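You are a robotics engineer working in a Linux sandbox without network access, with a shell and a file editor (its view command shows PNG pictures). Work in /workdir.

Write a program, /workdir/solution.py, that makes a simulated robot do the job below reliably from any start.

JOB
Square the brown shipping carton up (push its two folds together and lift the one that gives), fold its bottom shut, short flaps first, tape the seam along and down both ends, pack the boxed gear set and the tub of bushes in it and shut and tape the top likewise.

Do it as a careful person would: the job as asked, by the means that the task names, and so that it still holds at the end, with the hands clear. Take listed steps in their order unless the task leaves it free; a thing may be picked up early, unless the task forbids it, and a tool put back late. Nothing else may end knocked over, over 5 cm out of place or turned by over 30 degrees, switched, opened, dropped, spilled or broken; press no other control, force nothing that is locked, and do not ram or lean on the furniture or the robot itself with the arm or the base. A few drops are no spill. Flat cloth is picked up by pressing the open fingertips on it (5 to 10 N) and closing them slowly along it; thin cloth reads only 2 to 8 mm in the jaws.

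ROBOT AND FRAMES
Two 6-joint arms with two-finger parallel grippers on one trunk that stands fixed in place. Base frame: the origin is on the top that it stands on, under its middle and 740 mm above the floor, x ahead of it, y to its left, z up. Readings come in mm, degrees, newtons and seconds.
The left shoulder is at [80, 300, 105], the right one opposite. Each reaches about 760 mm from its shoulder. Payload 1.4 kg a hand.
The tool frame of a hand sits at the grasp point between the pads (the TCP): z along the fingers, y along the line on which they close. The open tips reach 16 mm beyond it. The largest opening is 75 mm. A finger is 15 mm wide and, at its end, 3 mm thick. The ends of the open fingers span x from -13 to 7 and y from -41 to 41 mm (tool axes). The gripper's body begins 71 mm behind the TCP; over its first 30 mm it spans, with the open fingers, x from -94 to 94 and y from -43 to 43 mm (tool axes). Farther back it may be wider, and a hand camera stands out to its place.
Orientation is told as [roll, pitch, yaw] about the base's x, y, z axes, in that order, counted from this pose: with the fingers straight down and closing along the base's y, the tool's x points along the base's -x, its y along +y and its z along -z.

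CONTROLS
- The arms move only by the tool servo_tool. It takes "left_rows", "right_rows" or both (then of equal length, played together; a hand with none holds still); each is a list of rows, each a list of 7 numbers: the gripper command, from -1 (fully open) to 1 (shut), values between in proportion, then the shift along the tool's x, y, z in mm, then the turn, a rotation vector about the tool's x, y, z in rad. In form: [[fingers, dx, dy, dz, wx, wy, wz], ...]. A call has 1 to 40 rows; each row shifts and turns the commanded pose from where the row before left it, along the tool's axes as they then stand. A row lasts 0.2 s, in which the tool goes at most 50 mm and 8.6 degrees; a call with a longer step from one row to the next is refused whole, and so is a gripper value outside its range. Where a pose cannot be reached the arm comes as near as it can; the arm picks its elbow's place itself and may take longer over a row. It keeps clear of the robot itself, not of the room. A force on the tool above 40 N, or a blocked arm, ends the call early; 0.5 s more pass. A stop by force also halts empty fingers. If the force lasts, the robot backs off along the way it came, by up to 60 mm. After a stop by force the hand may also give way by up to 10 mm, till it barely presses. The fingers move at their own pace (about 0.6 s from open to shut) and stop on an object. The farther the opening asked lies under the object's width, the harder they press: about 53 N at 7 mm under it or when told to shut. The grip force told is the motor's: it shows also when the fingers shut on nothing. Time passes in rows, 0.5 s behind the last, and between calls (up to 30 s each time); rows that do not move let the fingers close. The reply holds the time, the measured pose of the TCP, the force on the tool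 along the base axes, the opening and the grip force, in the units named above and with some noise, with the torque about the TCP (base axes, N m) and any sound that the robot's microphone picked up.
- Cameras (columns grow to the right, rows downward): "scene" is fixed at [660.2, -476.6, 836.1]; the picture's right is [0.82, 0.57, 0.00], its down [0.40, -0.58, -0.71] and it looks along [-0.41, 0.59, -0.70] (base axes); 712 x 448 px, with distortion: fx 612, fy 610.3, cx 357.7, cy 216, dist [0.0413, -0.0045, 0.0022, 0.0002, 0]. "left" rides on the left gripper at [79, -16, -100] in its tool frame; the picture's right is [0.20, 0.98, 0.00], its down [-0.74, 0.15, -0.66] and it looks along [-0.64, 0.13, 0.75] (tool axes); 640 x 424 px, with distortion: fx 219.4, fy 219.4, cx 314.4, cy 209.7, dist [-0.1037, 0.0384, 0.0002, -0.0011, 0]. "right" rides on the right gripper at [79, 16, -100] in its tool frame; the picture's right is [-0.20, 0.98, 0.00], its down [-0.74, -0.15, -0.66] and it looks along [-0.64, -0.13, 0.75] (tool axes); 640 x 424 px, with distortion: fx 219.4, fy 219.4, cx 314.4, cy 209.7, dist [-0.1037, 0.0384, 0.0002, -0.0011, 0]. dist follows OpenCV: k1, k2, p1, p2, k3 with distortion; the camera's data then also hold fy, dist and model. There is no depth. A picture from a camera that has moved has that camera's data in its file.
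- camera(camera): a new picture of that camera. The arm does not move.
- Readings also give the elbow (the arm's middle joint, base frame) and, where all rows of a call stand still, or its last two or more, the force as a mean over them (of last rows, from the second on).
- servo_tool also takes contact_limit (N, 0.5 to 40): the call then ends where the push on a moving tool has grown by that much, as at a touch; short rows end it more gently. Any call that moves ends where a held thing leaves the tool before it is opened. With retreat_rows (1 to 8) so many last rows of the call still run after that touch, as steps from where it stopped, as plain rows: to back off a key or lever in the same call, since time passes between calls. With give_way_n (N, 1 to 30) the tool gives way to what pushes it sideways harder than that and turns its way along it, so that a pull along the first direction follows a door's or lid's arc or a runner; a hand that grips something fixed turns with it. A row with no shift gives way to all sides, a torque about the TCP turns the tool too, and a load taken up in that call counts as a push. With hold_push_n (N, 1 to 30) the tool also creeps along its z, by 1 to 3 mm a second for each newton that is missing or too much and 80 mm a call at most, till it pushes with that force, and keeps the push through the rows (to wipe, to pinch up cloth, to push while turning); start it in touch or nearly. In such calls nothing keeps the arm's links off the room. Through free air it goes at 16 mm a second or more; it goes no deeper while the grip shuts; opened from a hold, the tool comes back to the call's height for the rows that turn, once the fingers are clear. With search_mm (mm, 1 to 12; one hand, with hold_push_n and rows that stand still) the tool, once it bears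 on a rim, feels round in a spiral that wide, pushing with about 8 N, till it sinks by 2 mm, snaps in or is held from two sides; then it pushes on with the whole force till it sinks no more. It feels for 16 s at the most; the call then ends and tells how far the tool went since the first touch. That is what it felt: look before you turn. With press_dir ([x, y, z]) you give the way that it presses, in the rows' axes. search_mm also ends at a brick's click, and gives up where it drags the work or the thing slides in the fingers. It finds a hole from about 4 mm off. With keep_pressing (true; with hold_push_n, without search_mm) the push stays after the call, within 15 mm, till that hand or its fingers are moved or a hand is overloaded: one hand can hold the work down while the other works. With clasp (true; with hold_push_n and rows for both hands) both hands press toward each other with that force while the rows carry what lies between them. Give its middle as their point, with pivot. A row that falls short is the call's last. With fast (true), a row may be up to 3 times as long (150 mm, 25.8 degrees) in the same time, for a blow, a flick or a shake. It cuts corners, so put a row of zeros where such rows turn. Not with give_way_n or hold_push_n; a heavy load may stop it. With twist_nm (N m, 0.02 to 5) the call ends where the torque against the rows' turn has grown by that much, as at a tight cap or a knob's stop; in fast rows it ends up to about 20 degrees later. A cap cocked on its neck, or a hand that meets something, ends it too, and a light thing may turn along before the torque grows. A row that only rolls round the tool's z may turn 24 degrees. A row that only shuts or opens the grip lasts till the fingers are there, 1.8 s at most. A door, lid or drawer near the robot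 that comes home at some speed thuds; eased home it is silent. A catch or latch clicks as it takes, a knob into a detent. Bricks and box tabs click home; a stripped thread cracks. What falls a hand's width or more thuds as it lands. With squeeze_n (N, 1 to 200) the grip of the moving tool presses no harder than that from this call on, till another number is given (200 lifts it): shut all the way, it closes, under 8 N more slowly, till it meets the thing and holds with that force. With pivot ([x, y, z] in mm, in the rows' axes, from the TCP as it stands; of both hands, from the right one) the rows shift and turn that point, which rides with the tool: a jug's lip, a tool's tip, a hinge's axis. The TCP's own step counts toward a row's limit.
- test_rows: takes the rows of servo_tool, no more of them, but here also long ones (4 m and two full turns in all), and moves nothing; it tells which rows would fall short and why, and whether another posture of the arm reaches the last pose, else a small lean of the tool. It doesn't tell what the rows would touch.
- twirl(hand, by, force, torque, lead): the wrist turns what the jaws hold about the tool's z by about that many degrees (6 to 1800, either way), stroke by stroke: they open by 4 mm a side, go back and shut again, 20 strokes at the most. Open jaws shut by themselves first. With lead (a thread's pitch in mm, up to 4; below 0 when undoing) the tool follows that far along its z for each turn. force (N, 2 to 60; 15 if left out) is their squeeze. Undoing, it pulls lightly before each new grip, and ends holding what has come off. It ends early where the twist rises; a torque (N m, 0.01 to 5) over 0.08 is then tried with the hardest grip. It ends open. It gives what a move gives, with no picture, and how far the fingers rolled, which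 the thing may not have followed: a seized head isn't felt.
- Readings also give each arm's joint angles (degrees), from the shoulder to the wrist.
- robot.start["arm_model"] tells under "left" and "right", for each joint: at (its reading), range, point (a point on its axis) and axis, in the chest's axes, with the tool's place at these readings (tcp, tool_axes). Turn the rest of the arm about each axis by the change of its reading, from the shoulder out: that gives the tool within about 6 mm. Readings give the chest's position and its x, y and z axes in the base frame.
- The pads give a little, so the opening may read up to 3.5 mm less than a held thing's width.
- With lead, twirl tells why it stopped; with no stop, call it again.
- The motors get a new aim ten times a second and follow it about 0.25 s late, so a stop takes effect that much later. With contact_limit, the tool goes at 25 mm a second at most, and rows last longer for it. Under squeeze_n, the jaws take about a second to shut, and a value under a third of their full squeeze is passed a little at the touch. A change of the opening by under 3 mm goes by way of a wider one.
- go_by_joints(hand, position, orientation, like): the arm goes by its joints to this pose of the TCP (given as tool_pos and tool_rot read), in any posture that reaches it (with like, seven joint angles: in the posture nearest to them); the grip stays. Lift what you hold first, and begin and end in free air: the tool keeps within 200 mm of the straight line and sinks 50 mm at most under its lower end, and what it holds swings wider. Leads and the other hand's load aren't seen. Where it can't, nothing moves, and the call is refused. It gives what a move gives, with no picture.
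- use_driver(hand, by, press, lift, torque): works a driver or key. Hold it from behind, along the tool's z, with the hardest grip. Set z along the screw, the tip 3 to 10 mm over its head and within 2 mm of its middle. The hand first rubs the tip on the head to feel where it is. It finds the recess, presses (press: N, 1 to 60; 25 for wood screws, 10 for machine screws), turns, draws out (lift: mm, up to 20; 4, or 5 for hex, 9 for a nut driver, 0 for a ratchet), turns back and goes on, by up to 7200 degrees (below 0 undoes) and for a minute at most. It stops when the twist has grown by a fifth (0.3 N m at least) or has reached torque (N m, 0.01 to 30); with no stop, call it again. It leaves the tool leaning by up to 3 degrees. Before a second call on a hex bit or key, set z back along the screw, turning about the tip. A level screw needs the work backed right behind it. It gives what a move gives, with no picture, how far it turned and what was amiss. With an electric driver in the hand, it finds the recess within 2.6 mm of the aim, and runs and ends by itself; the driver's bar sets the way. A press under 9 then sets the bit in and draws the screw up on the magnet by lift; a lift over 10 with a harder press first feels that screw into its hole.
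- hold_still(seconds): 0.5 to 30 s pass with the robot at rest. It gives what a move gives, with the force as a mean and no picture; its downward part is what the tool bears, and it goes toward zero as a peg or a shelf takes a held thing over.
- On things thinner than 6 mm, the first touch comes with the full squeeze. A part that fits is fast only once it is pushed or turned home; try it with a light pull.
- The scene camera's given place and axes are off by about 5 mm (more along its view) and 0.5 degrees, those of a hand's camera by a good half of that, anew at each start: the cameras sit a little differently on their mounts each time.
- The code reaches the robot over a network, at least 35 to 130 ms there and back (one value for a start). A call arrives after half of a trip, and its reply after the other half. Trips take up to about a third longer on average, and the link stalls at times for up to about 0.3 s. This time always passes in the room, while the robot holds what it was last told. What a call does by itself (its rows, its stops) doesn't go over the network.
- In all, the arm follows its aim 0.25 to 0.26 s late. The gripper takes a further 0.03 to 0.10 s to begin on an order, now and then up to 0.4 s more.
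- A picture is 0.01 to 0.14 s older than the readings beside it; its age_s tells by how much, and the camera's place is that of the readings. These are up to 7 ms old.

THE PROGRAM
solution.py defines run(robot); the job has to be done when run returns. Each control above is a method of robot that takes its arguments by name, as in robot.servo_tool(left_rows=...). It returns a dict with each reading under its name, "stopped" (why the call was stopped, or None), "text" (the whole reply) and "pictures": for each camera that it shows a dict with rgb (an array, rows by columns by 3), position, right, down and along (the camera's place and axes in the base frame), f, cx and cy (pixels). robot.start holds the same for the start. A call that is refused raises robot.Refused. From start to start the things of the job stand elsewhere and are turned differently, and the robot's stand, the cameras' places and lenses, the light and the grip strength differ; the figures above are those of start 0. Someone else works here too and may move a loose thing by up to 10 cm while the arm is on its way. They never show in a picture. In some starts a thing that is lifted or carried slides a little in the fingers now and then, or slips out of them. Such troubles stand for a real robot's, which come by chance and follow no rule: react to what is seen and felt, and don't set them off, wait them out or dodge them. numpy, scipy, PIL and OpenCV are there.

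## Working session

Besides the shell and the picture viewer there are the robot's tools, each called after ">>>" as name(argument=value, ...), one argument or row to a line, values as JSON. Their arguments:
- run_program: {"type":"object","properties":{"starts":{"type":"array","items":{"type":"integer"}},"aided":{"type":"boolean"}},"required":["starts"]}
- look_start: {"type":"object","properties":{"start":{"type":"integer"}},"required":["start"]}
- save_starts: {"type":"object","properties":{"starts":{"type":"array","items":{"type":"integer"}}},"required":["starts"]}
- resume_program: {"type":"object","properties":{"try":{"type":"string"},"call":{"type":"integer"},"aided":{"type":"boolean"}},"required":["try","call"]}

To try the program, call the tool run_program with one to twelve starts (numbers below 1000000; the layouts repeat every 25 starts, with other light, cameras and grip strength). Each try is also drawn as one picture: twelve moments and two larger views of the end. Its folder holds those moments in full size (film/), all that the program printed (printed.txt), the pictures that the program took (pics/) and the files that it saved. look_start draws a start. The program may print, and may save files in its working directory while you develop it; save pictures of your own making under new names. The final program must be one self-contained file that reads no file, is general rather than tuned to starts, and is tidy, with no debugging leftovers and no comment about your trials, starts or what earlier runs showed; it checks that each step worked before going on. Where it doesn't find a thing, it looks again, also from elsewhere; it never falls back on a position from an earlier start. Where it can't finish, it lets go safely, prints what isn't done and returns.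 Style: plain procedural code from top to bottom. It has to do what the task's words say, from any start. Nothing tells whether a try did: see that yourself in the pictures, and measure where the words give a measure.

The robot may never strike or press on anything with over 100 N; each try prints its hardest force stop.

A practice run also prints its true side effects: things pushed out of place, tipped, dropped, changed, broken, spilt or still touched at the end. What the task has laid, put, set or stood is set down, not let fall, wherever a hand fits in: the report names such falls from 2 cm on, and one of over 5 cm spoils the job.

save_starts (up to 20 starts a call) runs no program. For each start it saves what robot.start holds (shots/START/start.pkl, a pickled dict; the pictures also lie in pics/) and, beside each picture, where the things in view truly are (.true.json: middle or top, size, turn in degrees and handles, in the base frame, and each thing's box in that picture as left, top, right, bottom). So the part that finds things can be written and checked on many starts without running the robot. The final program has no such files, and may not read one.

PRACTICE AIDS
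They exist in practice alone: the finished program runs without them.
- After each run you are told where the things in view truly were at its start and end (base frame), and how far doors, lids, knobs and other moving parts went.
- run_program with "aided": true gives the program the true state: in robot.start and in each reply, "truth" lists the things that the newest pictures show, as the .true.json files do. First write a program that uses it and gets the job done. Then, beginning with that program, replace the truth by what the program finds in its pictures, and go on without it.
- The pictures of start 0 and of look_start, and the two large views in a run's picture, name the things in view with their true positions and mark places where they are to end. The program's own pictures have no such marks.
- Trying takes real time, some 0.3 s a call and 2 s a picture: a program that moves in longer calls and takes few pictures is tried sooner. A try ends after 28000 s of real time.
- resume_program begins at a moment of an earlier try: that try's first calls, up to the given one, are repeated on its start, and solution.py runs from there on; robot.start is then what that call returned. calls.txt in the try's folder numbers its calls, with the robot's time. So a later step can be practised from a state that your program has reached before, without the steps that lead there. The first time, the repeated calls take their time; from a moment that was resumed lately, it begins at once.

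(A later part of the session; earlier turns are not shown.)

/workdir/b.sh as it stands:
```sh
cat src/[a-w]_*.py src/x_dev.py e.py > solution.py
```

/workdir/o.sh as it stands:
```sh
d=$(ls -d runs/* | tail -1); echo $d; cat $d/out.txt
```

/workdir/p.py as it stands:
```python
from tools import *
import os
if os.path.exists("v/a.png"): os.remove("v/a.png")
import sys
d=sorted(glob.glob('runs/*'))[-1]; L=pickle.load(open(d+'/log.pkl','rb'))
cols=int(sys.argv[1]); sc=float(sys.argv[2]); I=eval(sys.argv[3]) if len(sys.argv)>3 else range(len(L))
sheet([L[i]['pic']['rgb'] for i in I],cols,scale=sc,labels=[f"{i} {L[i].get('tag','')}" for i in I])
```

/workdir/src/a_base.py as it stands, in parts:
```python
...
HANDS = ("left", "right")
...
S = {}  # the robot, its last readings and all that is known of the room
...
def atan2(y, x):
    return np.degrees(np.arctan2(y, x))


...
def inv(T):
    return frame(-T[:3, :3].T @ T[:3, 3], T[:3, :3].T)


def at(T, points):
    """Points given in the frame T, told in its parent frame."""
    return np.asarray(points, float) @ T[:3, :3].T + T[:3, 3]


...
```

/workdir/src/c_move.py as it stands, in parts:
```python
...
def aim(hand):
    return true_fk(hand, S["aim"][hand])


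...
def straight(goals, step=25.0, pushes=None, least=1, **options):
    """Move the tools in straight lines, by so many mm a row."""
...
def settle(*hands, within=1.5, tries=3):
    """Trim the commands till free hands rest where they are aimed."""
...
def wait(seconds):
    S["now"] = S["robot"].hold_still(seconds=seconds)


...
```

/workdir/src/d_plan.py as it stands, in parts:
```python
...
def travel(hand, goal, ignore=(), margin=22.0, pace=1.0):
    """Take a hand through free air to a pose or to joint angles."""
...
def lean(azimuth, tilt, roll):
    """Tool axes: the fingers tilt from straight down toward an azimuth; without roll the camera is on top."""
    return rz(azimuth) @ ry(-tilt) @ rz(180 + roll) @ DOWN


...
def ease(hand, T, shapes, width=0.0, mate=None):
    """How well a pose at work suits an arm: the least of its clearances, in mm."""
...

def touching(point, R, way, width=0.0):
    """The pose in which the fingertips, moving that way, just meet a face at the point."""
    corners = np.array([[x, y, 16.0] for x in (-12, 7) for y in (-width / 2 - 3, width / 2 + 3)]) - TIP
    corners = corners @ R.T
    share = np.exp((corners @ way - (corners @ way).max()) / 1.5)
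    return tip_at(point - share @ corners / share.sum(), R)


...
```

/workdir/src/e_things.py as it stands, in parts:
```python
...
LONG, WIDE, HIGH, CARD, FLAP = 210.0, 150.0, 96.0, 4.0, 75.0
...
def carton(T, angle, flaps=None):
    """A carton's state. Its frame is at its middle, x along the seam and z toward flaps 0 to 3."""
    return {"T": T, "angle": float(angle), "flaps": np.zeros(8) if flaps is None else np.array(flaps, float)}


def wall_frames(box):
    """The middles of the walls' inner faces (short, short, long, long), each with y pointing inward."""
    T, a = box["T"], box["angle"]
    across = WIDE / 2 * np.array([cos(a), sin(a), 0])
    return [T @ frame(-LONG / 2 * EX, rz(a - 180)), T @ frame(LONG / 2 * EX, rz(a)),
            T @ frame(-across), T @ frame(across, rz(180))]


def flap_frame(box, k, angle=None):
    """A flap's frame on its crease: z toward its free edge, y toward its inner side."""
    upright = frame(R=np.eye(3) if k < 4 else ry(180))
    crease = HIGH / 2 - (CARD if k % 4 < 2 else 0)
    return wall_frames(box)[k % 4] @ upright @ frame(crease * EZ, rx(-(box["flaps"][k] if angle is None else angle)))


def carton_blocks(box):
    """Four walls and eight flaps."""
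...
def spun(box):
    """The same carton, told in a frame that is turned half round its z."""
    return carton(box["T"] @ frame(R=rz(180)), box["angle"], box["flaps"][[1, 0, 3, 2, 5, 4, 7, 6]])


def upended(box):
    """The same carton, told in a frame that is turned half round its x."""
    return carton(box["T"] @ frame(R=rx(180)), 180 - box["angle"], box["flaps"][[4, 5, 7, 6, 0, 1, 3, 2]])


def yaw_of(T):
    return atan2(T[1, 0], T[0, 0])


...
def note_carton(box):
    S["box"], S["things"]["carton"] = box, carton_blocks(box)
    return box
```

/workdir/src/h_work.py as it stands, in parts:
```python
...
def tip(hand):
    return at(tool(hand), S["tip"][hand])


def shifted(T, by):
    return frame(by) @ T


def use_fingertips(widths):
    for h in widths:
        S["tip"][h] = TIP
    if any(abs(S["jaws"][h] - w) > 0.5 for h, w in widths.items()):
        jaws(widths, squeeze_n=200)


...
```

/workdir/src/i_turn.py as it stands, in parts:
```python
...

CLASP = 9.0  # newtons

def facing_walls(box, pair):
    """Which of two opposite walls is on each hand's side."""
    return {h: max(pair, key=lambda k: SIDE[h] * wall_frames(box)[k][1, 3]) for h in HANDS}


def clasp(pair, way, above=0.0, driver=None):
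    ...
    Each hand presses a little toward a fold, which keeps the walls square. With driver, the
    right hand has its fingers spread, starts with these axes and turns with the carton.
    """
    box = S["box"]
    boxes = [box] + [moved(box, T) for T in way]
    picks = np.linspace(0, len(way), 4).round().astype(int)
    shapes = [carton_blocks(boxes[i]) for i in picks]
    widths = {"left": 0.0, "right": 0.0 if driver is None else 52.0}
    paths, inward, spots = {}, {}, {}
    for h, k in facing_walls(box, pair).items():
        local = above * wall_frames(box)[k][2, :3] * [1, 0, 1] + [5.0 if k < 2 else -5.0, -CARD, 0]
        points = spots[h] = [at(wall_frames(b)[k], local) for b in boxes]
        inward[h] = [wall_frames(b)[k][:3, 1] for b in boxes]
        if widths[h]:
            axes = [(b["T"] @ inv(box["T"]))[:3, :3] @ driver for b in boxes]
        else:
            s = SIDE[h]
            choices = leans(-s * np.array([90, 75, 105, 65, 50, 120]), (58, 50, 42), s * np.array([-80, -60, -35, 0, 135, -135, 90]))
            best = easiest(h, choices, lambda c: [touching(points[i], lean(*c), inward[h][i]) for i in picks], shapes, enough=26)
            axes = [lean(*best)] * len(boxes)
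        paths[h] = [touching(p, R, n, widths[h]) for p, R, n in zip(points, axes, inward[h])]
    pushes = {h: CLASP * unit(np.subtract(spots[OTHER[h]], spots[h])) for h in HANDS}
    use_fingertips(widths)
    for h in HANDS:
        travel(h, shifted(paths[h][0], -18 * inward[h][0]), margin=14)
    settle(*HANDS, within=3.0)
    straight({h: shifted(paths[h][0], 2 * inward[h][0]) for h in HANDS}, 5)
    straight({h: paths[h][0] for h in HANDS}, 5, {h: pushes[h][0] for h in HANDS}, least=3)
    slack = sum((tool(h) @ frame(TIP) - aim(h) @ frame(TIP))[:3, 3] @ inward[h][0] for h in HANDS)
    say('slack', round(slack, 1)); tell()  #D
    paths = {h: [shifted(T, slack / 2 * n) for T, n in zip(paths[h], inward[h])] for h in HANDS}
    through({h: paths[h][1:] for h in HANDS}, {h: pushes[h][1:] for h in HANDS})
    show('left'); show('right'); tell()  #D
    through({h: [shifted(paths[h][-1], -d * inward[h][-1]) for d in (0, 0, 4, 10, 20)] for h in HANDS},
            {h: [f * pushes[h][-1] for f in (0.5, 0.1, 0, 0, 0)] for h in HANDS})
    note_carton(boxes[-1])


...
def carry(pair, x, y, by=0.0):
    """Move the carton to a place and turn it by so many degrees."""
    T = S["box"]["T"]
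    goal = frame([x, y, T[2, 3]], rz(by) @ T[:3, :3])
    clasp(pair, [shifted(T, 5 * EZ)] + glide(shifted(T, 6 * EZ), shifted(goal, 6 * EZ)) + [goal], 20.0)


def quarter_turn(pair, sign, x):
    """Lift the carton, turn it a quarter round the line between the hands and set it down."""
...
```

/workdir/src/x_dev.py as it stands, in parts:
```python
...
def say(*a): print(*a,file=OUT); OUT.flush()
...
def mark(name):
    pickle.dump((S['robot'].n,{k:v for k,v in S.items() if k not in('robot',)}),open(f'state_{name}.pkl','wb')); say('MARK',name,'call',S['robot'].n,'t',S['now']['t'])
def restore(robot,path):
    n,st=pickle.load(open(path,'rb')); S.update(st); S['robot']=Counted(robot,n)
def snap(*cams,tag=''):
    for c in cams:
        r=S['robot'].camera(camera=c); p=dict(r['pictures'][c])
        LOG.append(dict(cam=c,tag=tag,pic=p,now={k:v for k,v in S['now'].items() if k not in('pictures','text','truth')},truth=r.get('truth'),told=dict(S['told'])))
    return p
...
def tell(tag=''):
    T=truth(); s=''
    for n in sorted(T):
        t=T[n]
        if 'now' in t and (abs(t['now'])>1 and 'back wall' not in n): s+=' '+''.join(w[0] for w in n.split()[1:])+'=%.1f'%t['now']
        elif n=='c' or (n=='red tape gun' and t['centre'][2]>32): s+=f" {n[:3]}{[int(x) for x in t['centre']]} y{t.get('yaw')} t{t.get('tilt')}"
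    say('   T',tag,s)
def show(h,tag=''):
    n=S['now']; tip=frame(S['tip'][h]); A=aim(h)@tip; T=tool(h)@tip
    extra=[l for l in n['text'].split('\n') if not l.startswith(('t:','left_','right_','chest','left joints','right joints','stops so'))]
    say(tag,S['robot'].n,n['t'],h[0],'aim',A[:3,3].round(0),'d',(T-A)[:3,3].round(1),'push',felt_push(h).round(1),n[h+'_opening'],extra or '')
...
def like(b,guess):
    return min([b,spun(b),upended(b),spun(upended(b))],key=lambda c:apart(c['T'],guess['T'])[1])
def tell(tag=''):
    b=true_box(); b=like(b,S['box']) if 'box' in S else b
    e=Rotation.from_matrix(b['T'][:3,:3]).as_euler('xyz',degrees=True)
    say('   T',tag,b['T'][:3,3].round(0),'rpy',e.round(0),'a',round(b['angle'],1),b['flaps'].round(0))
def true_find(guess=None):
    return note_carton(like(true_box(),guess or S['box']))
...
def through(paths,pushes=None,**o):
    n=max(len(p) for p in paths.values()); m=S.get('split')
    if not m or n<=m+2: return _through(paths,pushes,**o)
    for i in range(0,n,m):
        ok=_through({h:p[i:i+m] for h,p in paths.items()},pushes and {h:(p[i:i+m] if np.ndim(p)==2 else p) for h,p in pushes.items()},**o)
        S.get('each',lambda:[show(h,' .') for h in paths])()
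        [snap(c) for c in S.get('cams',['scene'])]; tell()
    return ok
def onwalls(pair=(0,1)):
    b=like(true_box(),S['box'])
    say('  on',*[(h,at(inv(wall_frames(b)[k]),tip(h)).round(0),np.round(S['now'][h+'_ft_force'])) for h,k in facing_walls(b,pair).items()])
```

```bash
cd /workdir && sh o.sh | sed 's/array//g'; python3 p.py 3 0.6
```

```text
runs/036_start9
easiest left 26 [-90.  42. -80.]
easiest right 31 [90. 58. 80.]
  on ('left', ([ 24., -20.,   6.]), ([4., 3., 1.])) ('right', ([-14., -14.,  -7.]), ([ 4., -3.,  2.]))
   T  [195.  -6.  79.] rpy [90. -0. 83.] a 90.5 [ 1. -0.  0.  0. -0. -0.  0.  0.]
  on ('left', ([ 24., -12.,   7.]), ([4., 1., 1.])) ('right', ([-14.,  -5.,  -8.]), ([ 3., -3.,  1.]))
   T  [195.  -6.  79.] rpy [90. -0. 83.] a 90.5 [ 1. -0.  0.  0. -0. -0.  0.  0.]
  on ('left', ([24., -7.,  6.]), ([5., 2., 3.])) ('right', ([-14.,  -1.,  -7.]), ([ 4., -4.,  2.]))
   T  [195.  -6.  79.] rpy [90. -0. 83.] a 90.1 [ 1. -0.  0.  0. -0. -0.  0.  0.]
slack 7.0
   T  [195.  -6.  79.] rpy [90. -0. 83.] a 90.2 [ 1. -0.  0.  0. -0. -0.  0.  0.]
  on ('left', ([25., -6.,  5.]), ([-0.,  7., -4.])) ('right', ([-14.,  -1.,  -6.]), ([-3., -9., -3.]))
   T  [195.   3.  83.] rpy [90.  1. 83.] a 100.0 [ 1. -0.  0.  0. -0. -0.  0.  0.]
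  on ('left', ([26., -6.,  5.]), ([-3.,  5., -4.])) ('right', ([-14.,  -2.,  -6.]), ([-4., -8., -3.]))
   T  [203.  25.  82.] rpy [90.  1. 83.] a 100.0 [ 1. -0.  0.  0. -0. -0.  0.  0.]
  on ('left', ([26., -5.,  5.]), ([-4.,  6., -3.])) ('right', ([-15.,  -2.,  -6.]), ([-4., -9., -0.]))
   T  [208.  47.  81.] rpy [90.  0. 86.] a 100.0 [ 1. -0.  0.  0. -0. -0.  0.  0.]
  on ('left', ([26., -5.,  4.]), ([-2.,  6., -2.])) ('right', ([-15.,  -2.,  -6.]), ([ -4., -10.,   0.]))
   T  [214.  69.  80.] rpy [90. -0. 87.] a 100.0 [ 1. -0.  0.  0. -0. -0.  0.  0.]
  on ('left', ([27., -5.,  5.]), ([-3.,  3., -3.])) ('right', ([-15.,  -2.,  -6.]), ([ -4., -10.,   0.]))
   T  [219.  86.  79.] rpy [90. -0. 90.] a 100.0 [ 1. -0.  0.  0. -0. -0.  0.  0.]
  on ('left', ([26., -5.,  5.]), ([1., 8., 5.])) ('right', ([-16.,  -2.,  -6.]), ([ -0., -12.,   5.]))
   T  [221.  87.  77.] rpy [90. -0. 90.] a 100.3 [ 1. -0.  0.  0. -0. -0.  0.  0.]
 82 150.0 l aim [222. 188. 102.] d [3.4 3.8 1.9] push [ -0.1 -11.8  -2.7] 0.1 
 82 150.0 r aim [220. -28.  92.] d [-5.1  5.3  0.6] push [2.3 3.  5.8] 0.0 
   T  [221.  87.  77.] rpy [90. -0. 90.] a 100.3 [ 1. -0.  0.  0. -0. -0.  0.  0.]
  on ('left', ([25., -6.,  6.]), ([1., 2., 4.])) ('right', ([-13.,  -3.,  -7.]), ([ 0., -3.,  4.]))
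   T  [221.  87.  77.] rpy [90. -0. 90.] a 100.4 [ 1. -0.  0.  0. -0. -0.  0.  0.]
  on ('left', ([23., -5.,  1.]), ([-3., -3., -2.])) ('right', ([-12., -18.,   0.]), ([ 4.,  2., -1.]))
   T  [221.  91.  78.] rpy [90.  0. 90.] a 97.1 [ 1. -0.  0.  0. -0. -0.  0.  0.]
  on ('left', ([23., -8.,  2.]), ([-3., -3., -3.])) ('right', ([-13., -33.,   0.]), ([3., 2., 0.]))
   T  [221.  96.  79.] rpy [90. -0. 90.] a 93.3 [ 1. -0.  0.  0. -0. -0.  0.  0.]
   T  [221.  96.  79.] rpy [90. -0. 90.] a 93.3 [ 1. -0.  0.  0. -0. -0.  0.  0.]
easiest left 25 [-50.  50. -80.]
slack 10.4
   T  [219.  92.  79.] rpy [90.  0. 91.] a 93.3 [ 1. -0.  0.  0. -0. -0.  0.  0.]
  on ('left', ([22., -8., -1.]), ([-1.,  7., -3.])) ('right', ([25., -8.,  4.]), ([-0., -9., -4.]))
   T  [223.  97.  87.] rpy [90.  5. 90.] a 106.4 [ 2. -0.  0.  0. -0. -0.  0.  0.]
  on ('left', ([21., -7., -2.]), ([-2.,  6., -4.])) ('right', ([ 25., -10.,   3.]), ([ 0., -8., -2.]))
   T  [226. 100. 116.] rpy [77.  8. 89.] a 112.3 [ 2. -0.  0.  0. -0. -0.  0.  0.]
  on ('left', ([22., -7., -2.]), ([-1.,  8., -6.])) ('right', ([ 26., -10.,   2.]), ([-1., -9., -2.]))
   T  [230. 101. 137.] rpy [64.  8. 87.] a 112.3 [ 3. -0.  0.  0. -0. -0.  1.  0.]
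  on ('left', ([23., -7., -2.]), ([-2.,  7., -5.])) ('right', ([ 25., -10.,   1.]), ([ 4., -7.,  2.]))
   T  [234. 103. 153.] rpy [50.  9. 85.] a 114.8 [ 4. -0.  0.  0. -0. -0.  1.  0.]
  on ('left', ([24., -7., -2.]), ([-1.,  8., -6.])) ('right', ([25., -9.,  0.]), ([ 3., -7.,  3.]))
   T  [236. 104. 159.] rpy [37.  7. 82.] a 114.8 [ 4. -0.  0.  0. -0. -0.  1.  0.]
  on ('left', ([24., -8., -2.]), ([ 1., 10.,  1.])) ('right', ([26., -9.,  1.]), ([ 3., -6.,  3.]))
   T  [240. 104. 158.] rpy [25.  5. 80.] a 114.3 [ 4. -0.  0.  0. -0. -0.  1.  0.]
  on ('left', ([25., -8., -2.]), ([0., 8., 1.])) ('right', ([25., -8.,  2.]), ([ 2., -5.,  3.]))
   T  [240. 104. 147.] rpy [13.  2. 79.] a 114.3 [ 4. -0.  0.  0. -0. -0.  1.  0.]
  on ('left', ([-75.,  -6., -11.]), ([-0.,  4.,  1.])) ('right', ([-23.,  -8.,  -3.]), ([ 3., -0.,  1.]))
   T  [265. 109. 131.] rpy [177.   4.  69.] a 57.3 [-0. -0. -0.  1.  1. -0.  0.  0.]
  on ('left', ([-74.,  -6.,  -2.]), ([1., 2., 2.])) ('right', ([-23.,  -9.,  -5.]), ([ 1., -1.,  2.]))
   T  [264. 111. 128.] rpy [178.   2.  70.] a 55.6 [-0. -0.  0.  1.  1. -0.  0.  0.]
 110 175.9 l aim [236. 206. 121.] d [-8.8 -9.2  3.8] push [-0.2 -1.1  3.3] 0.1 
 110 175.9 r aim [268. -15. 128.] d [-15.3  23.6   9.5] push [-3.4 -4.7  6.4] 51.6 
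   T  [264. 111. 128.] rpy [178.   2.  70.] a 55.6 [-0. -0.  0.  1.  1. -0.  0.  0.]
   T  [278.  95. 124.] rpy [-0. -0. 74.] a 99.5 [ 1. -0.  0.  0. -0. -0.  1.  0.]
real 51
```

View /workdir/v/a.png

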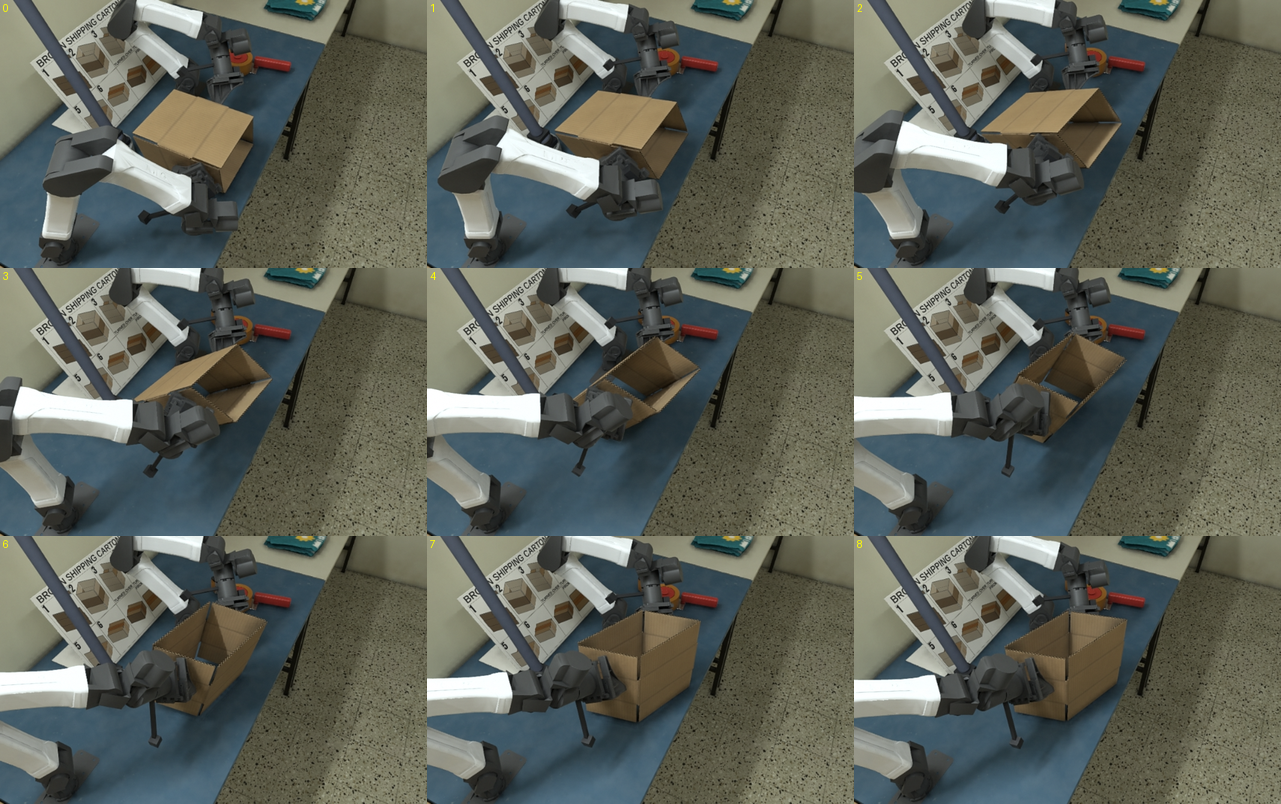

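```bash
cd /workdir && python3 - <<'E'
s=open('src/d_plan.py').read()
s=s.replace("def touching(point, R, way, width=0.0):","def touching(point, R, way):").replace("for y in (-width / 2 - 3, width / 2 + 3)","for y in (-3, 3)")
open('src/d_plan.py','w').write(s)
s=open('src/i_turn.py').read()
s=s.replace("CLASP = 9.0","CLASP = 7.0").replace("touching(p, R, n, widths[h])","touching(p, R, n)")
s=s.replace("[5.0 if k < 2 else -5.0","[aside if k < 2 else -aside").replace("    paths, inward, spots =","    aside = np.clip(0.5 * (93.0 - box[\"angle\"]), -4, 9)\n    paths, inward, spots =")
s=s.replace("say('slack', round(slack, 1)); tell()","say('slack', round(slack, 1)); onwalls(pair)").replace("show('left'); show('right'); tell()","onwalls(pair); tell()")
open('src/i_turn.py','w').write(s)
s=open('src/x_dev.py').read()
s=s.replace("[b,spun(b),upended(b),spun(upended(b))]","[b,spun(b)]").replace("say('  on',*[(h,at(inv(wall_frames(b)[k]),tip(h)).round(0),np.round(S['now'][h+'_ft_force']))","say('  on',*[at(inv(wall_frames(b)[k]),tip(h)).round(0)")
open('src/x_dev.py','w').write(s)
E
cat > e.py <<'E'
def trial(robot):
    restore(robot,'/workdir/runs/032_start9/state_sq.pkl')
    carry((0,1),218,80,90-yaw_of(S['box']['T'])); tell(); true_find()
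    quarter_turn((0,1),-1,238); snap('scene'); tell(); true_find()
    carry((0,1),225,0,90-yaw_of(S['box']['T'])); snap('scene'); tell(); true_find()
    mark('stood')
E
sh b.sh
```

```text
(no output)
```

>>> resume_program(
  try="032_start9",
  call=69,
  aided=true,
)

```text
start 9: the program ran to its end; ended at 183 s after 26 calls; force stops 0; side effects: none; picture: runs/037_start9/film.png
truly, at the start (base frame, mm): brown shipping carton middle [215.0, 140.0, 2.0], turned 90.0 degrees; boxed gear set middle [346.0, -104.0, 18.0], turned 88.0 degrees; brown shipping carton inside top [257.0, 140.0, 79.0], turned 90.0 degrees; tub of bushes middle [132.0, -51.0, 19.0], turned 80.0 degrees; brown shipping carton back bottom flap middle [301.0, 290.0, 11.0], turned to 0.0 degrees (shut 90.0, open 0.0); blue plug middle [325.0, -444.0, 7.0], turned -90.0 degrees; brown shipping carton back wall middle [215.0, 290.0, 11.0], turned to 178.0 degrees (shut 90.0, open 0.0); brown shipping carton front bottom flap middle [301.0, 140.0, 2.0], turned to 0.0 degrees (shut 90.0, open 0.0); brown shipping carton left bottom flap middle [297.0, 110.0, 8.0], turned to 0.0 degrees (shut 90.0, open 0.0); blue plug middle [325.0, -496.0, 7.0], turned -90.0 degrees; brown shipping carton left wall middle [215.0, 110.0, 8.0], turned to 2.0 degrees (shut 90.0, open 0.0); brown shipping carton back top flap middle [129.0, 290.0, 11.0], turned to 0.0 degrees (shut 90.0, open 0.0); blue motor lead middle [201.0, -470.0, 3.0]; brown shipping carton front top flap middle [129.0, 140.0, 2.0], turned to 0.0 degrees (shut 90.0, open 0.0); brown shipping carton left top flap middle [133.0, 110.0, 8.0], turned to 0.0 degrees (shut 90.0, open 0.0); red tape gun middle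 [186.0, 541.0, 29.0], turned -170.0 degrees
truly, at the end (base frame, mm): brown shipping carton middle [302.0, -11.0, 124.0], turned 94.0 degrees; boxed gear set middle [349.0, -310.0, 18.0], turned 88.0 degrees; brown shipping carton inside top [225.0, -16.0, 166.0], turned 94.0 degrees; tub of bushes middle [248.0, -336.0, 19.0], turned 80.0 degrees; brown shipping carton right wall middle [219.0, 105.0, 124.0], turned to 79.2 degrees (shut 90.0, open 0.0); brown shipping carton left wall middle [232.0, -109.0, 124.0], turned to 79.2 degrees (shut 90.0, open 0.0); brown shipping carton left bottom flap middle [232.0, -108.0, 206.0], turned to 1.4 degrees (shut 90.0, open 0.0); brown shipping carton right bottom flap middle [219.0, 105.0, 206.0], turned to -0.0 degrees (shut 90.0, open 0.0); brown shipping carton right top flap middle [219.0, 105.0, 42.0], turned to -0.0 degrees (shut 90.0, open 0.0); brown shipping carton left top flap middle [232.0, -109.0, 42.0], turned to -0.0 degrees (shut 90.0, open 0.0); brown shipping carton front bottom flap middle [302.0, -11.0, 210.0], turned to 0.2 degrees (shut 90.0, open 0.0); brown shipping carton back wall middle [149.0, 7.0, 124.0], turned to 100.8 degrees (shut 90.0, open 0.0); brown shipping carton back bottom flap middle [149.0, 7.0, 210.0], turned to 0.0 degrees (shut 90.0, open 0.0); brown shipping carton front top flap middle [301.0, -11.0, 38.0], turned to 1.4 degrees (shut 90.0, open 0.0); brown shipping carton back top flap middle [149.0, 7.0, 38.0], turned to -0.2 degrees (shut 90.0, open 0.0); blue motor lead middle [201.0, -470.0, 3.0]
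truly, parts that move: brown shipping carton back bottom flap turns from 90 (shut) to 0 (open) degrees: 0 at the start, 0 to 0 on the way, 0 at the end; brown shipping carton back wall turns from 90 (shut) to 0 (open) degrees: 178 at the start, 79.5 to 178 on the way, 100.8 at the end; brown shipping carton front bottom flap turns from 90 (shut) to 0 (open) degrees: 0 at the start, 0 to 0.2 on the way, 0.2 at the end; brown shipping carton left bottom flap turns from 90 (shut) to 0 (open) degrees: 0 at the start, 0 to 1.4 on the way, 1.4 at the end; brown shipping carton left wall turns from 90 (shut) to 0 (open) degrees: 2 at the start, 2 to 100.5 on the way, 79.2 at the end; brown shipping carton back top flap turns from 90 (shut) to 0 (open) degrees: 0 at the start, -0.7 to 0 on the way, -0.2 at the end; brown shipping carton front top flap turns from 90 (shut) to 0 (open) degrees: 0 at the start, 0 to 1.7 on the way, 1.4 at the end; brown shipping carton left top flap turns from 90 (shut) to 0 (open) degrees: 0 at the start, 0 to 0 on the way, -0 at the end
```

```bash
cd /workdir && sh o.sh
```

```text
runs/037_start9
easiest left 27 [-90.  50. -60.]
easiest right 31 [90. 58. 80.]
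slack 6.4
  on [19. -7.  5.] [-19.  -2.  -5.]
  on [-14.  -8.  -7.] [-21.  -0.  -7.]
   T  [226.  81.  98.] rpy [93. -9. 89.] a 63.4 [ 1. -0.  0.  0. -0. -0.  0.  0.]
   T  [226.  75.  75.] rpy [90.  0. 90.] a 71.9 [ 1. -0.  0.  0. -0. -0.  0.  0.]
easiest left 28 [-65.  58. -80.]
slack 7.8
  on [ 5. -8.  6.] [ 10.  -6. -11.]
  on [ 4. -7.  0.] [  9.  -6. -14.]
   T  [237.  78. 125.] rpy [ 0. -0. 86.] a 100.5 [ 1. -0.  0.  0. -0. -0.  2. -1.]
   T  [237.  76. 124.] rpy [ 0.  0. 86.] a 99.1 [ 1. -0.  0.  0. -0. -0.  2. -1.]
easiest left 35 [-75.  58. -80.]
easiest right 37 [90. 58. 80.]
slack 5.9
  on [-7. -7. 22.] [ 1. -2. 19.]
  on [-8. -7. 21.] [ 0.  0. 19.]
   T  [226.  -2. 125.] rpy [ 0.  1. 94.] a 79.2 [ 1. -0.  0.  0. -0. -0.  1. -0.]
   T  [226.  -2. 124.] rpy [-0. -0. 94.] a 79.2 [ 1. -0.  0.  0. -0. -0.  1. -0.]
MARK stood call 95 t 183.1
real 39
```

```bash
cd /workdir && cat > src/j_fold.py <<'E'


# ---------------------------------------------------------------- folding flaps

def bent(box, pair, angle):
    flaps = box["flaps"].copy()
    flaps[list(pair)] = angle
    return carton(box["T"], box["angle"], flaps)


def fold_pair(pair, end, reach, tilts, rest):
    """Fold two opposite flaps at once, a hand on each, and hold them till the creases have set."""
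    box = S["box"]
    angles = np.linspace(0, end, int(end / 5))
    picks = np.linspace(0, len(angles) - 1, 4).round().astype(int)
    shapes = [carton_blocks(bent(box, pair, angles[i])) for i in picks]
    paths, normals = {}, {}
    for h, wall in facing_walls(box, [k % 4 for k in pair]).items():
        frames = [flap_frame(box, wall + pair[0] // 4 * 4, a) for a in angles]
        normals[h] = np.array([F[:3, 1] for F in frames])
        azimuth = atan2(normals[h][0][1], normals[h][0][0])
        paths[h] = [touching(at(F, [0, -CARD, reach]), lean(azimuth, np.interp(a, [20, end], tilts), 180), F[:3, 1])
                    for F, a in zip(frames, angles)]
        say('fold', h, [round(ease(h, paths[h][i], s).min()) for i, s in zip(picks, shapes)])  #D
    pushes = {h: normals[h] * np.interp(angles, [0, 45], [0, 4.0])[:, None] for h in HANDS}
    use_fingertips({h: 0.0 for h in HANDS})
    for h in HANDS:
        travel(h, shifted(paths[h][0], -20 * normals[h][0]), margin=14)
    settle(*HANDS, within=3.0)
    straight({h: paths[h][0] for h in HANDS}, 8)
    through(paths, pushes)
    tell()  #D
    wait(15)
    show('left'); show('right'); tell()  #D
    back = np.flatnonzero(angles > rest - 8)[::-2]
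    through({h: [paths[h][i] for i in back] for h in HANDS}, {h: np.zeros(3) for h in HANDS})
    straight({h: shifted(aim(h), -25 * normals[h][back[-1]]) for h in HANDS}, 12)
    note_carton(bent(box, pair, rest))
E
cat > e.py <<'E'
def trial(robot):
    restore(robot,'/workdir/runs/037_start9/state_stood.pkl')
    fold_pair((0,1),138,52,(60,33),90); snap('scene'); tell(); true_find()
    mark('short')
    carry((0,1),225,0,45-yaw_of(S['box']['T'])); snap('scene'); tell(); true_find()
    carry((2,3),225,-70,0-yaw_of(S['box']['T'])); snap('scene'); tell(); true_find()
    mark('yawed')
    fold_pair((2,3),93,48,(65,55),45); snap('scene'); tell(); true_find()
    mark('long')
E
sh b.sh
```

```text
(no output)
```

>>> resume_program(
  try="037_start9",
  call=95,
  aided=true,
)

```text
start 9: the program ran to its end; ended at 271 s after 29 calls; force stops 0; side effects: none; picture: runs/038_start9/film.png
truly, at the start (base frame, mm): brown shipping carton middle [215.0, 140.0, 2.0], turned 90.0 degrees; boxed gear set middle [346.0, -104.0, 18.0], turned 88.0 degrees; brown shipping carton inside top [257.0, 140.0, 79.0], turned 90.0 degrees; tub of bushes middle [132.0, -51.0, 19.0], turned 80.0 degrees; brown shipping carton back bottom flap middle [301.0, 290.0, 11.0], turned to 0.0 degrees (shut 90.0, open 0.0); blue plug middle [325.0, -444.0, 7.0], turned -90.0 degrees; brown shipping carton back wall middle [215.0, 290.0, 11.0], turned to 178.0 degrees (shut 90.0, open 0.0); brown shipping carton front bottom flap middle [301.0, 140.0, 2.0], turned to 0.0 degrees (shut 90.0, open 0.0); brown shipping carton left bottom flap middle [297.0, 110.0, 8.0], turned to 0.0 degrees (shut 90.0, open 0.0); blue plug middle [325.0, -496.0, 7.0], turned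 -90.0 degrees; brown shipping carton left wall middle [215.0, 110.0, 8.0], turned to 2.0 degrees (shut 90.0, open 0.0); brown shipping carton back top flap middle [129.0, 290.0, 11.0], turned to 0.0 degrees (shut 90.0, open 0.0); blue motor lead middle [201.0, -470.0, 3.0]; brown shipping carton front top flap middle [129.0, 140.0, 2.0], turned to 0.0 degrees (shut 90.0, open 0.0); brown shipping carton left top flap middle [133.0, 110.0, 8.0], turned to 0.0 degrees (shut 90.0, open 0.0); red tape gun middle [186.0, 541.0, 29.0], turned -170.0 degrees
truly, at the end (base frame, mm): brown shipping carton middle [241.0, -148.0, 124.0], turned 5.0 degrees; brown shipping carton inside top [235.0, -71.0, 166.0], turned 5.0 degrees; tub of bushes middle [248.0, -336.0, 19.0], turned 80.0 degrees; brown shipping carton back bottom flap middle [236.0, 6.0, 210.0], turned to -1.3 degrees (shut 90.0, open 0.0); brown shipping carton front bottom flap middle [241.0, -149.0, 210.0], turned to -1.4 degrees (shut 90.0, open 0.0); brown shipping carton back wall middle [236.0, 6.0, 124.0], turned to 92.6 degrees (shut 90.0, open 0.0); brown shipping carton left bottom flap middle [170.0, -78.0, 169.0], turned to 88.5 degrees (shut 90.0, open 0.0); brown shipping carton front top flap middle [241.0, -147.0, 38.0], turned to 0.8 degrees (shut 90.0, open 0.0); brown shipping carton right bottom flap middle [307.0, -64.0, 168.0], turned to 90.0 degrees (shut 90.0, open 0.0); brown shipping carton left wall middle [132.0, -80.0, 124.0], turned to 87.4 degrees (shut 90.0, open 0.0); brown shipping carton right wall middle [345.0, -63.0, 124.0], turned to 87.4 degrees (shut 90.0, open 0.0); brown shipping carton back top flap middle [236.0, 5.0, 38.0], turned to 0.3 degrees (shut 90.0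, open 0.0); brown shipping carton right top flap middle [345.0, -63.0, 42.0], turned to -0.0 degrees (shut 90.0, open 0.0); blue motor lead middle [201.0, -470.0, 3.0]; blue plug middle [325.0, -496.0, 7.0], turned -90.0 degrees; carton leaflet middle [-164.0, 215.0, 133.0], turned 90.0 degrees
truly, parts that move: brown shipping carton back bottom flap turns from 90 (shut) to 0 (open) degrees: 0 at the start, -1.3 to 0 on the way, -1.3 at the end; brown shipping carton back wall turns from 90 (shut) to 0 (open) degrees: 178 at the start, 79.5 to 178 on the way, 92.6 at the end; brown shipping carton front bottom flap turns from 90 (shut) to 0 (open) degrees: 0 at the start, -1.5 to 0.2 on the way, -1.4 at the end; brown shipping carton left bottom flap turns from 90 (shut) to 0 (open) degrees: 0 at the start, 0 to 146 on the way, 88.5 at the end; brown shipping carton left wall turns from 90 (shut) to 0 (open) degrees: 2 at the start, 2 to 100.5 on the way, 87.4 at the end; brown shipping carton back top flap turns from 90 (shut) to 0 (open) degrees: 0 at the start, -0.7 to 0.3 on the way, 0.3 at the end; brown shipping carton front top flap turns from 90 (shut) to 0 (open) degrees: 0 at the start, 0 to 1.7 on the way, 0.8 at the end; brown shipping carton left top flap turns from 90 (shut) to 0 (open) degrees: 0 at the start, 0 to 0 on the way, -0 at the end
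```

```bash
cd /workdir && sh o.sh; python3 p.py 2 0.8
```

```text
runs/038_start9
fold left [9, 42, 37, 17]
fold right [32, 48, 37, 19]
   T  [227.   4. 124.] rpy [  0.   0. 101.] a 87.4 [146. 148.  -2.  -1.  -0.  -0.   1.  -0.]
 103 216.8 l aim [213.  60. 137.] d [-23.5  18.7  -3.3] push [-0.2  3.6 -4.2] 0.0 
 103 216.8 r aim [238. -64. 137.] d [-9.8 -9.1 -4.8] push [ 0.7 -6.   5. ] 0.0 
   T  [227.   4. 124.] rpy [  0.   0. 101.] a 87.4 [146. 148.  -2.  -1.  -0.  -0.   1.   0.]
   T  [227.   5. 124.] rpy [  0.  -0. 101.] a 87.4 [92. 94. -1. -1. -0. -0.  1.  0.]
MARK short call 106 t 220.2
easiest left 30 [-90.  58. -80.]
easiest right 30 [ 50.  58. 135.]
ANCHOR left [ 0.1 -0.2  0.3  7.8 -0.5  0.1]
ANCHOR right [-1.6  1.7 -1.5  4.   1.4 -4.1]
slack 7.2
  on [ 9. -5. 20.] [ 6. -3. 25.]
  on [-10.  -8.  19.] [ 9. -4. 23.]
   T  [213.   9. 124.] rpy [-0. -0. 42.] a 92.4 [88. 90. -1. -1. -0. -0.  1.  0.]
   T  [214.   9. 124.] rpy [-0.  0. 42.] a 92.3 [88. 90. -1. -1. -0. -0.  1.  0.]
easiest left 27 [-65.  58. -80.]
easiest right 27 [90. 42. 35.]
slack 6.2
  on [ 9. -5. 17.] [ 0. -7. 18.]
  on [10. -7. 17.] [-9. -4. 19.]
   T  [238. -71. 124.] rpy [ 0. -0.  5.] a 87.4 [88. 90. -1. -1. -0. -0.  1.  0.]
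   T  [238. -71. 124.] rpy [0. 0. 4.] a 87.4 [88. 90. -1. -1. -0. -0.  1.  0.]
MARK yawed call 123 t 266.4
fold left [33, 46, 53, 38]
fold right [-20, 16, 38, 38]
Traceback (most recent call last):
  File "solution.py", line 1003, in run
    try: trial(robot)
  File "solution.py", line 1054, in trial
    fold_pair((2,3),93,48,(65,55),45); snap('scene'); tell(); true_find()
  File "solution.py", line 943, in fold_pair
    travel(h, shifted(paths[h][0], -20 * normals[h][0]), margin=14)
  File "solution.py", line 569, in travel
    raise Trouble("a pose is out of the %s arm's reach" % hand)
<run_path>.Trouble: a pose is out of the right arm's reach


real 73
```

View /workdir/v/a.png

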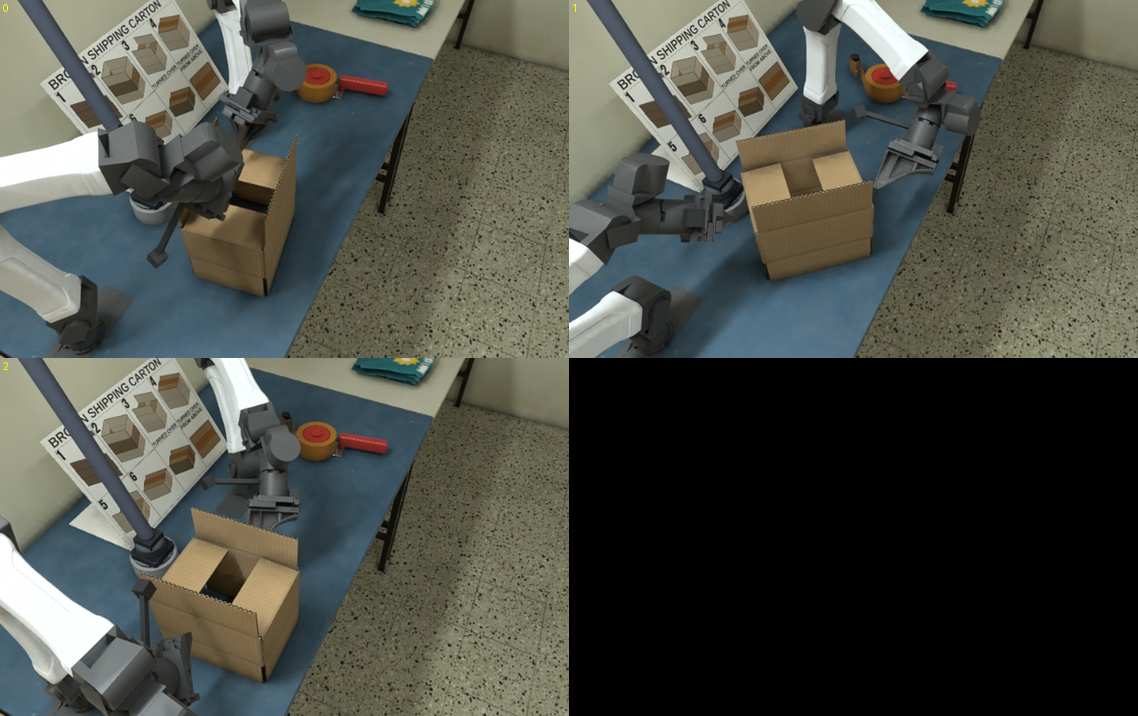

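```bash
cd /workdir; ls; wc -l src/*; cat b.sh o.sh e.py; cat p.py
```

```text
b.sh
e.py
lib.py
o.sh
p.py
pics
runs
shots
solution.py
src
start0
t1.py
t2.py
t3.py
t4.py
t5.py
t6.py
t7.py
tools.py
v
  160 src/a_base.py
   94 src/b_see.py
  208 src/c_move.py
  175 src/d_plan.py
   73 src/e_things.py
  125 src/h_work.py
   80 src/i_turn.py
   38 src/j_fold.py
   93 src/x_dev.py
   54 src/z_early.txt
 1100 total
cat src/[a-w]_*.py src/x_dev.py e.py > solution.py
d=$(ls -d runs/* | tail -1); echo $d; cat $d/out.txt
def trial(robot):
    restore(robot,'/workdir/runs/037_start9/state_stood.pkl')
    fold_pair((0,1),138,52,(60,33),90); snap('scene'); tell(); true_find()
    mark('short')
    carry((0,1),225,0,45-yaw_of(S['box']['T'])); snap('scene'); tell(); true_find()
    carry((2,3),225,-70,0-yaw_of(S['box']['T'])); snap('scene'); tell(); true_find()
    mark('yawed')
    fold_pair((2,3),93,48,(65,55),45); snap('scene'); tell(); true_find()
    mark('long')
from tools import *
import os
if os.path.exists("v/a.png"): os.remove("v/a.png")
import sys
d=sorted(glob.glob('runs/*'))[-1]; L=pickle.load(open(d+'/log.pkl','rb'))
cols=int(sys.argv[1]); sc=float(sys.argv[2]); I=eval(sys.argv[3]) if len(sys.argv)>3 else range(len(L))
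sheet([L[i]['pic']['rgb'] for i in I],cols,scale=sc,labels=[f"{i} {L[i].get('tag','')}" for i in I])
```

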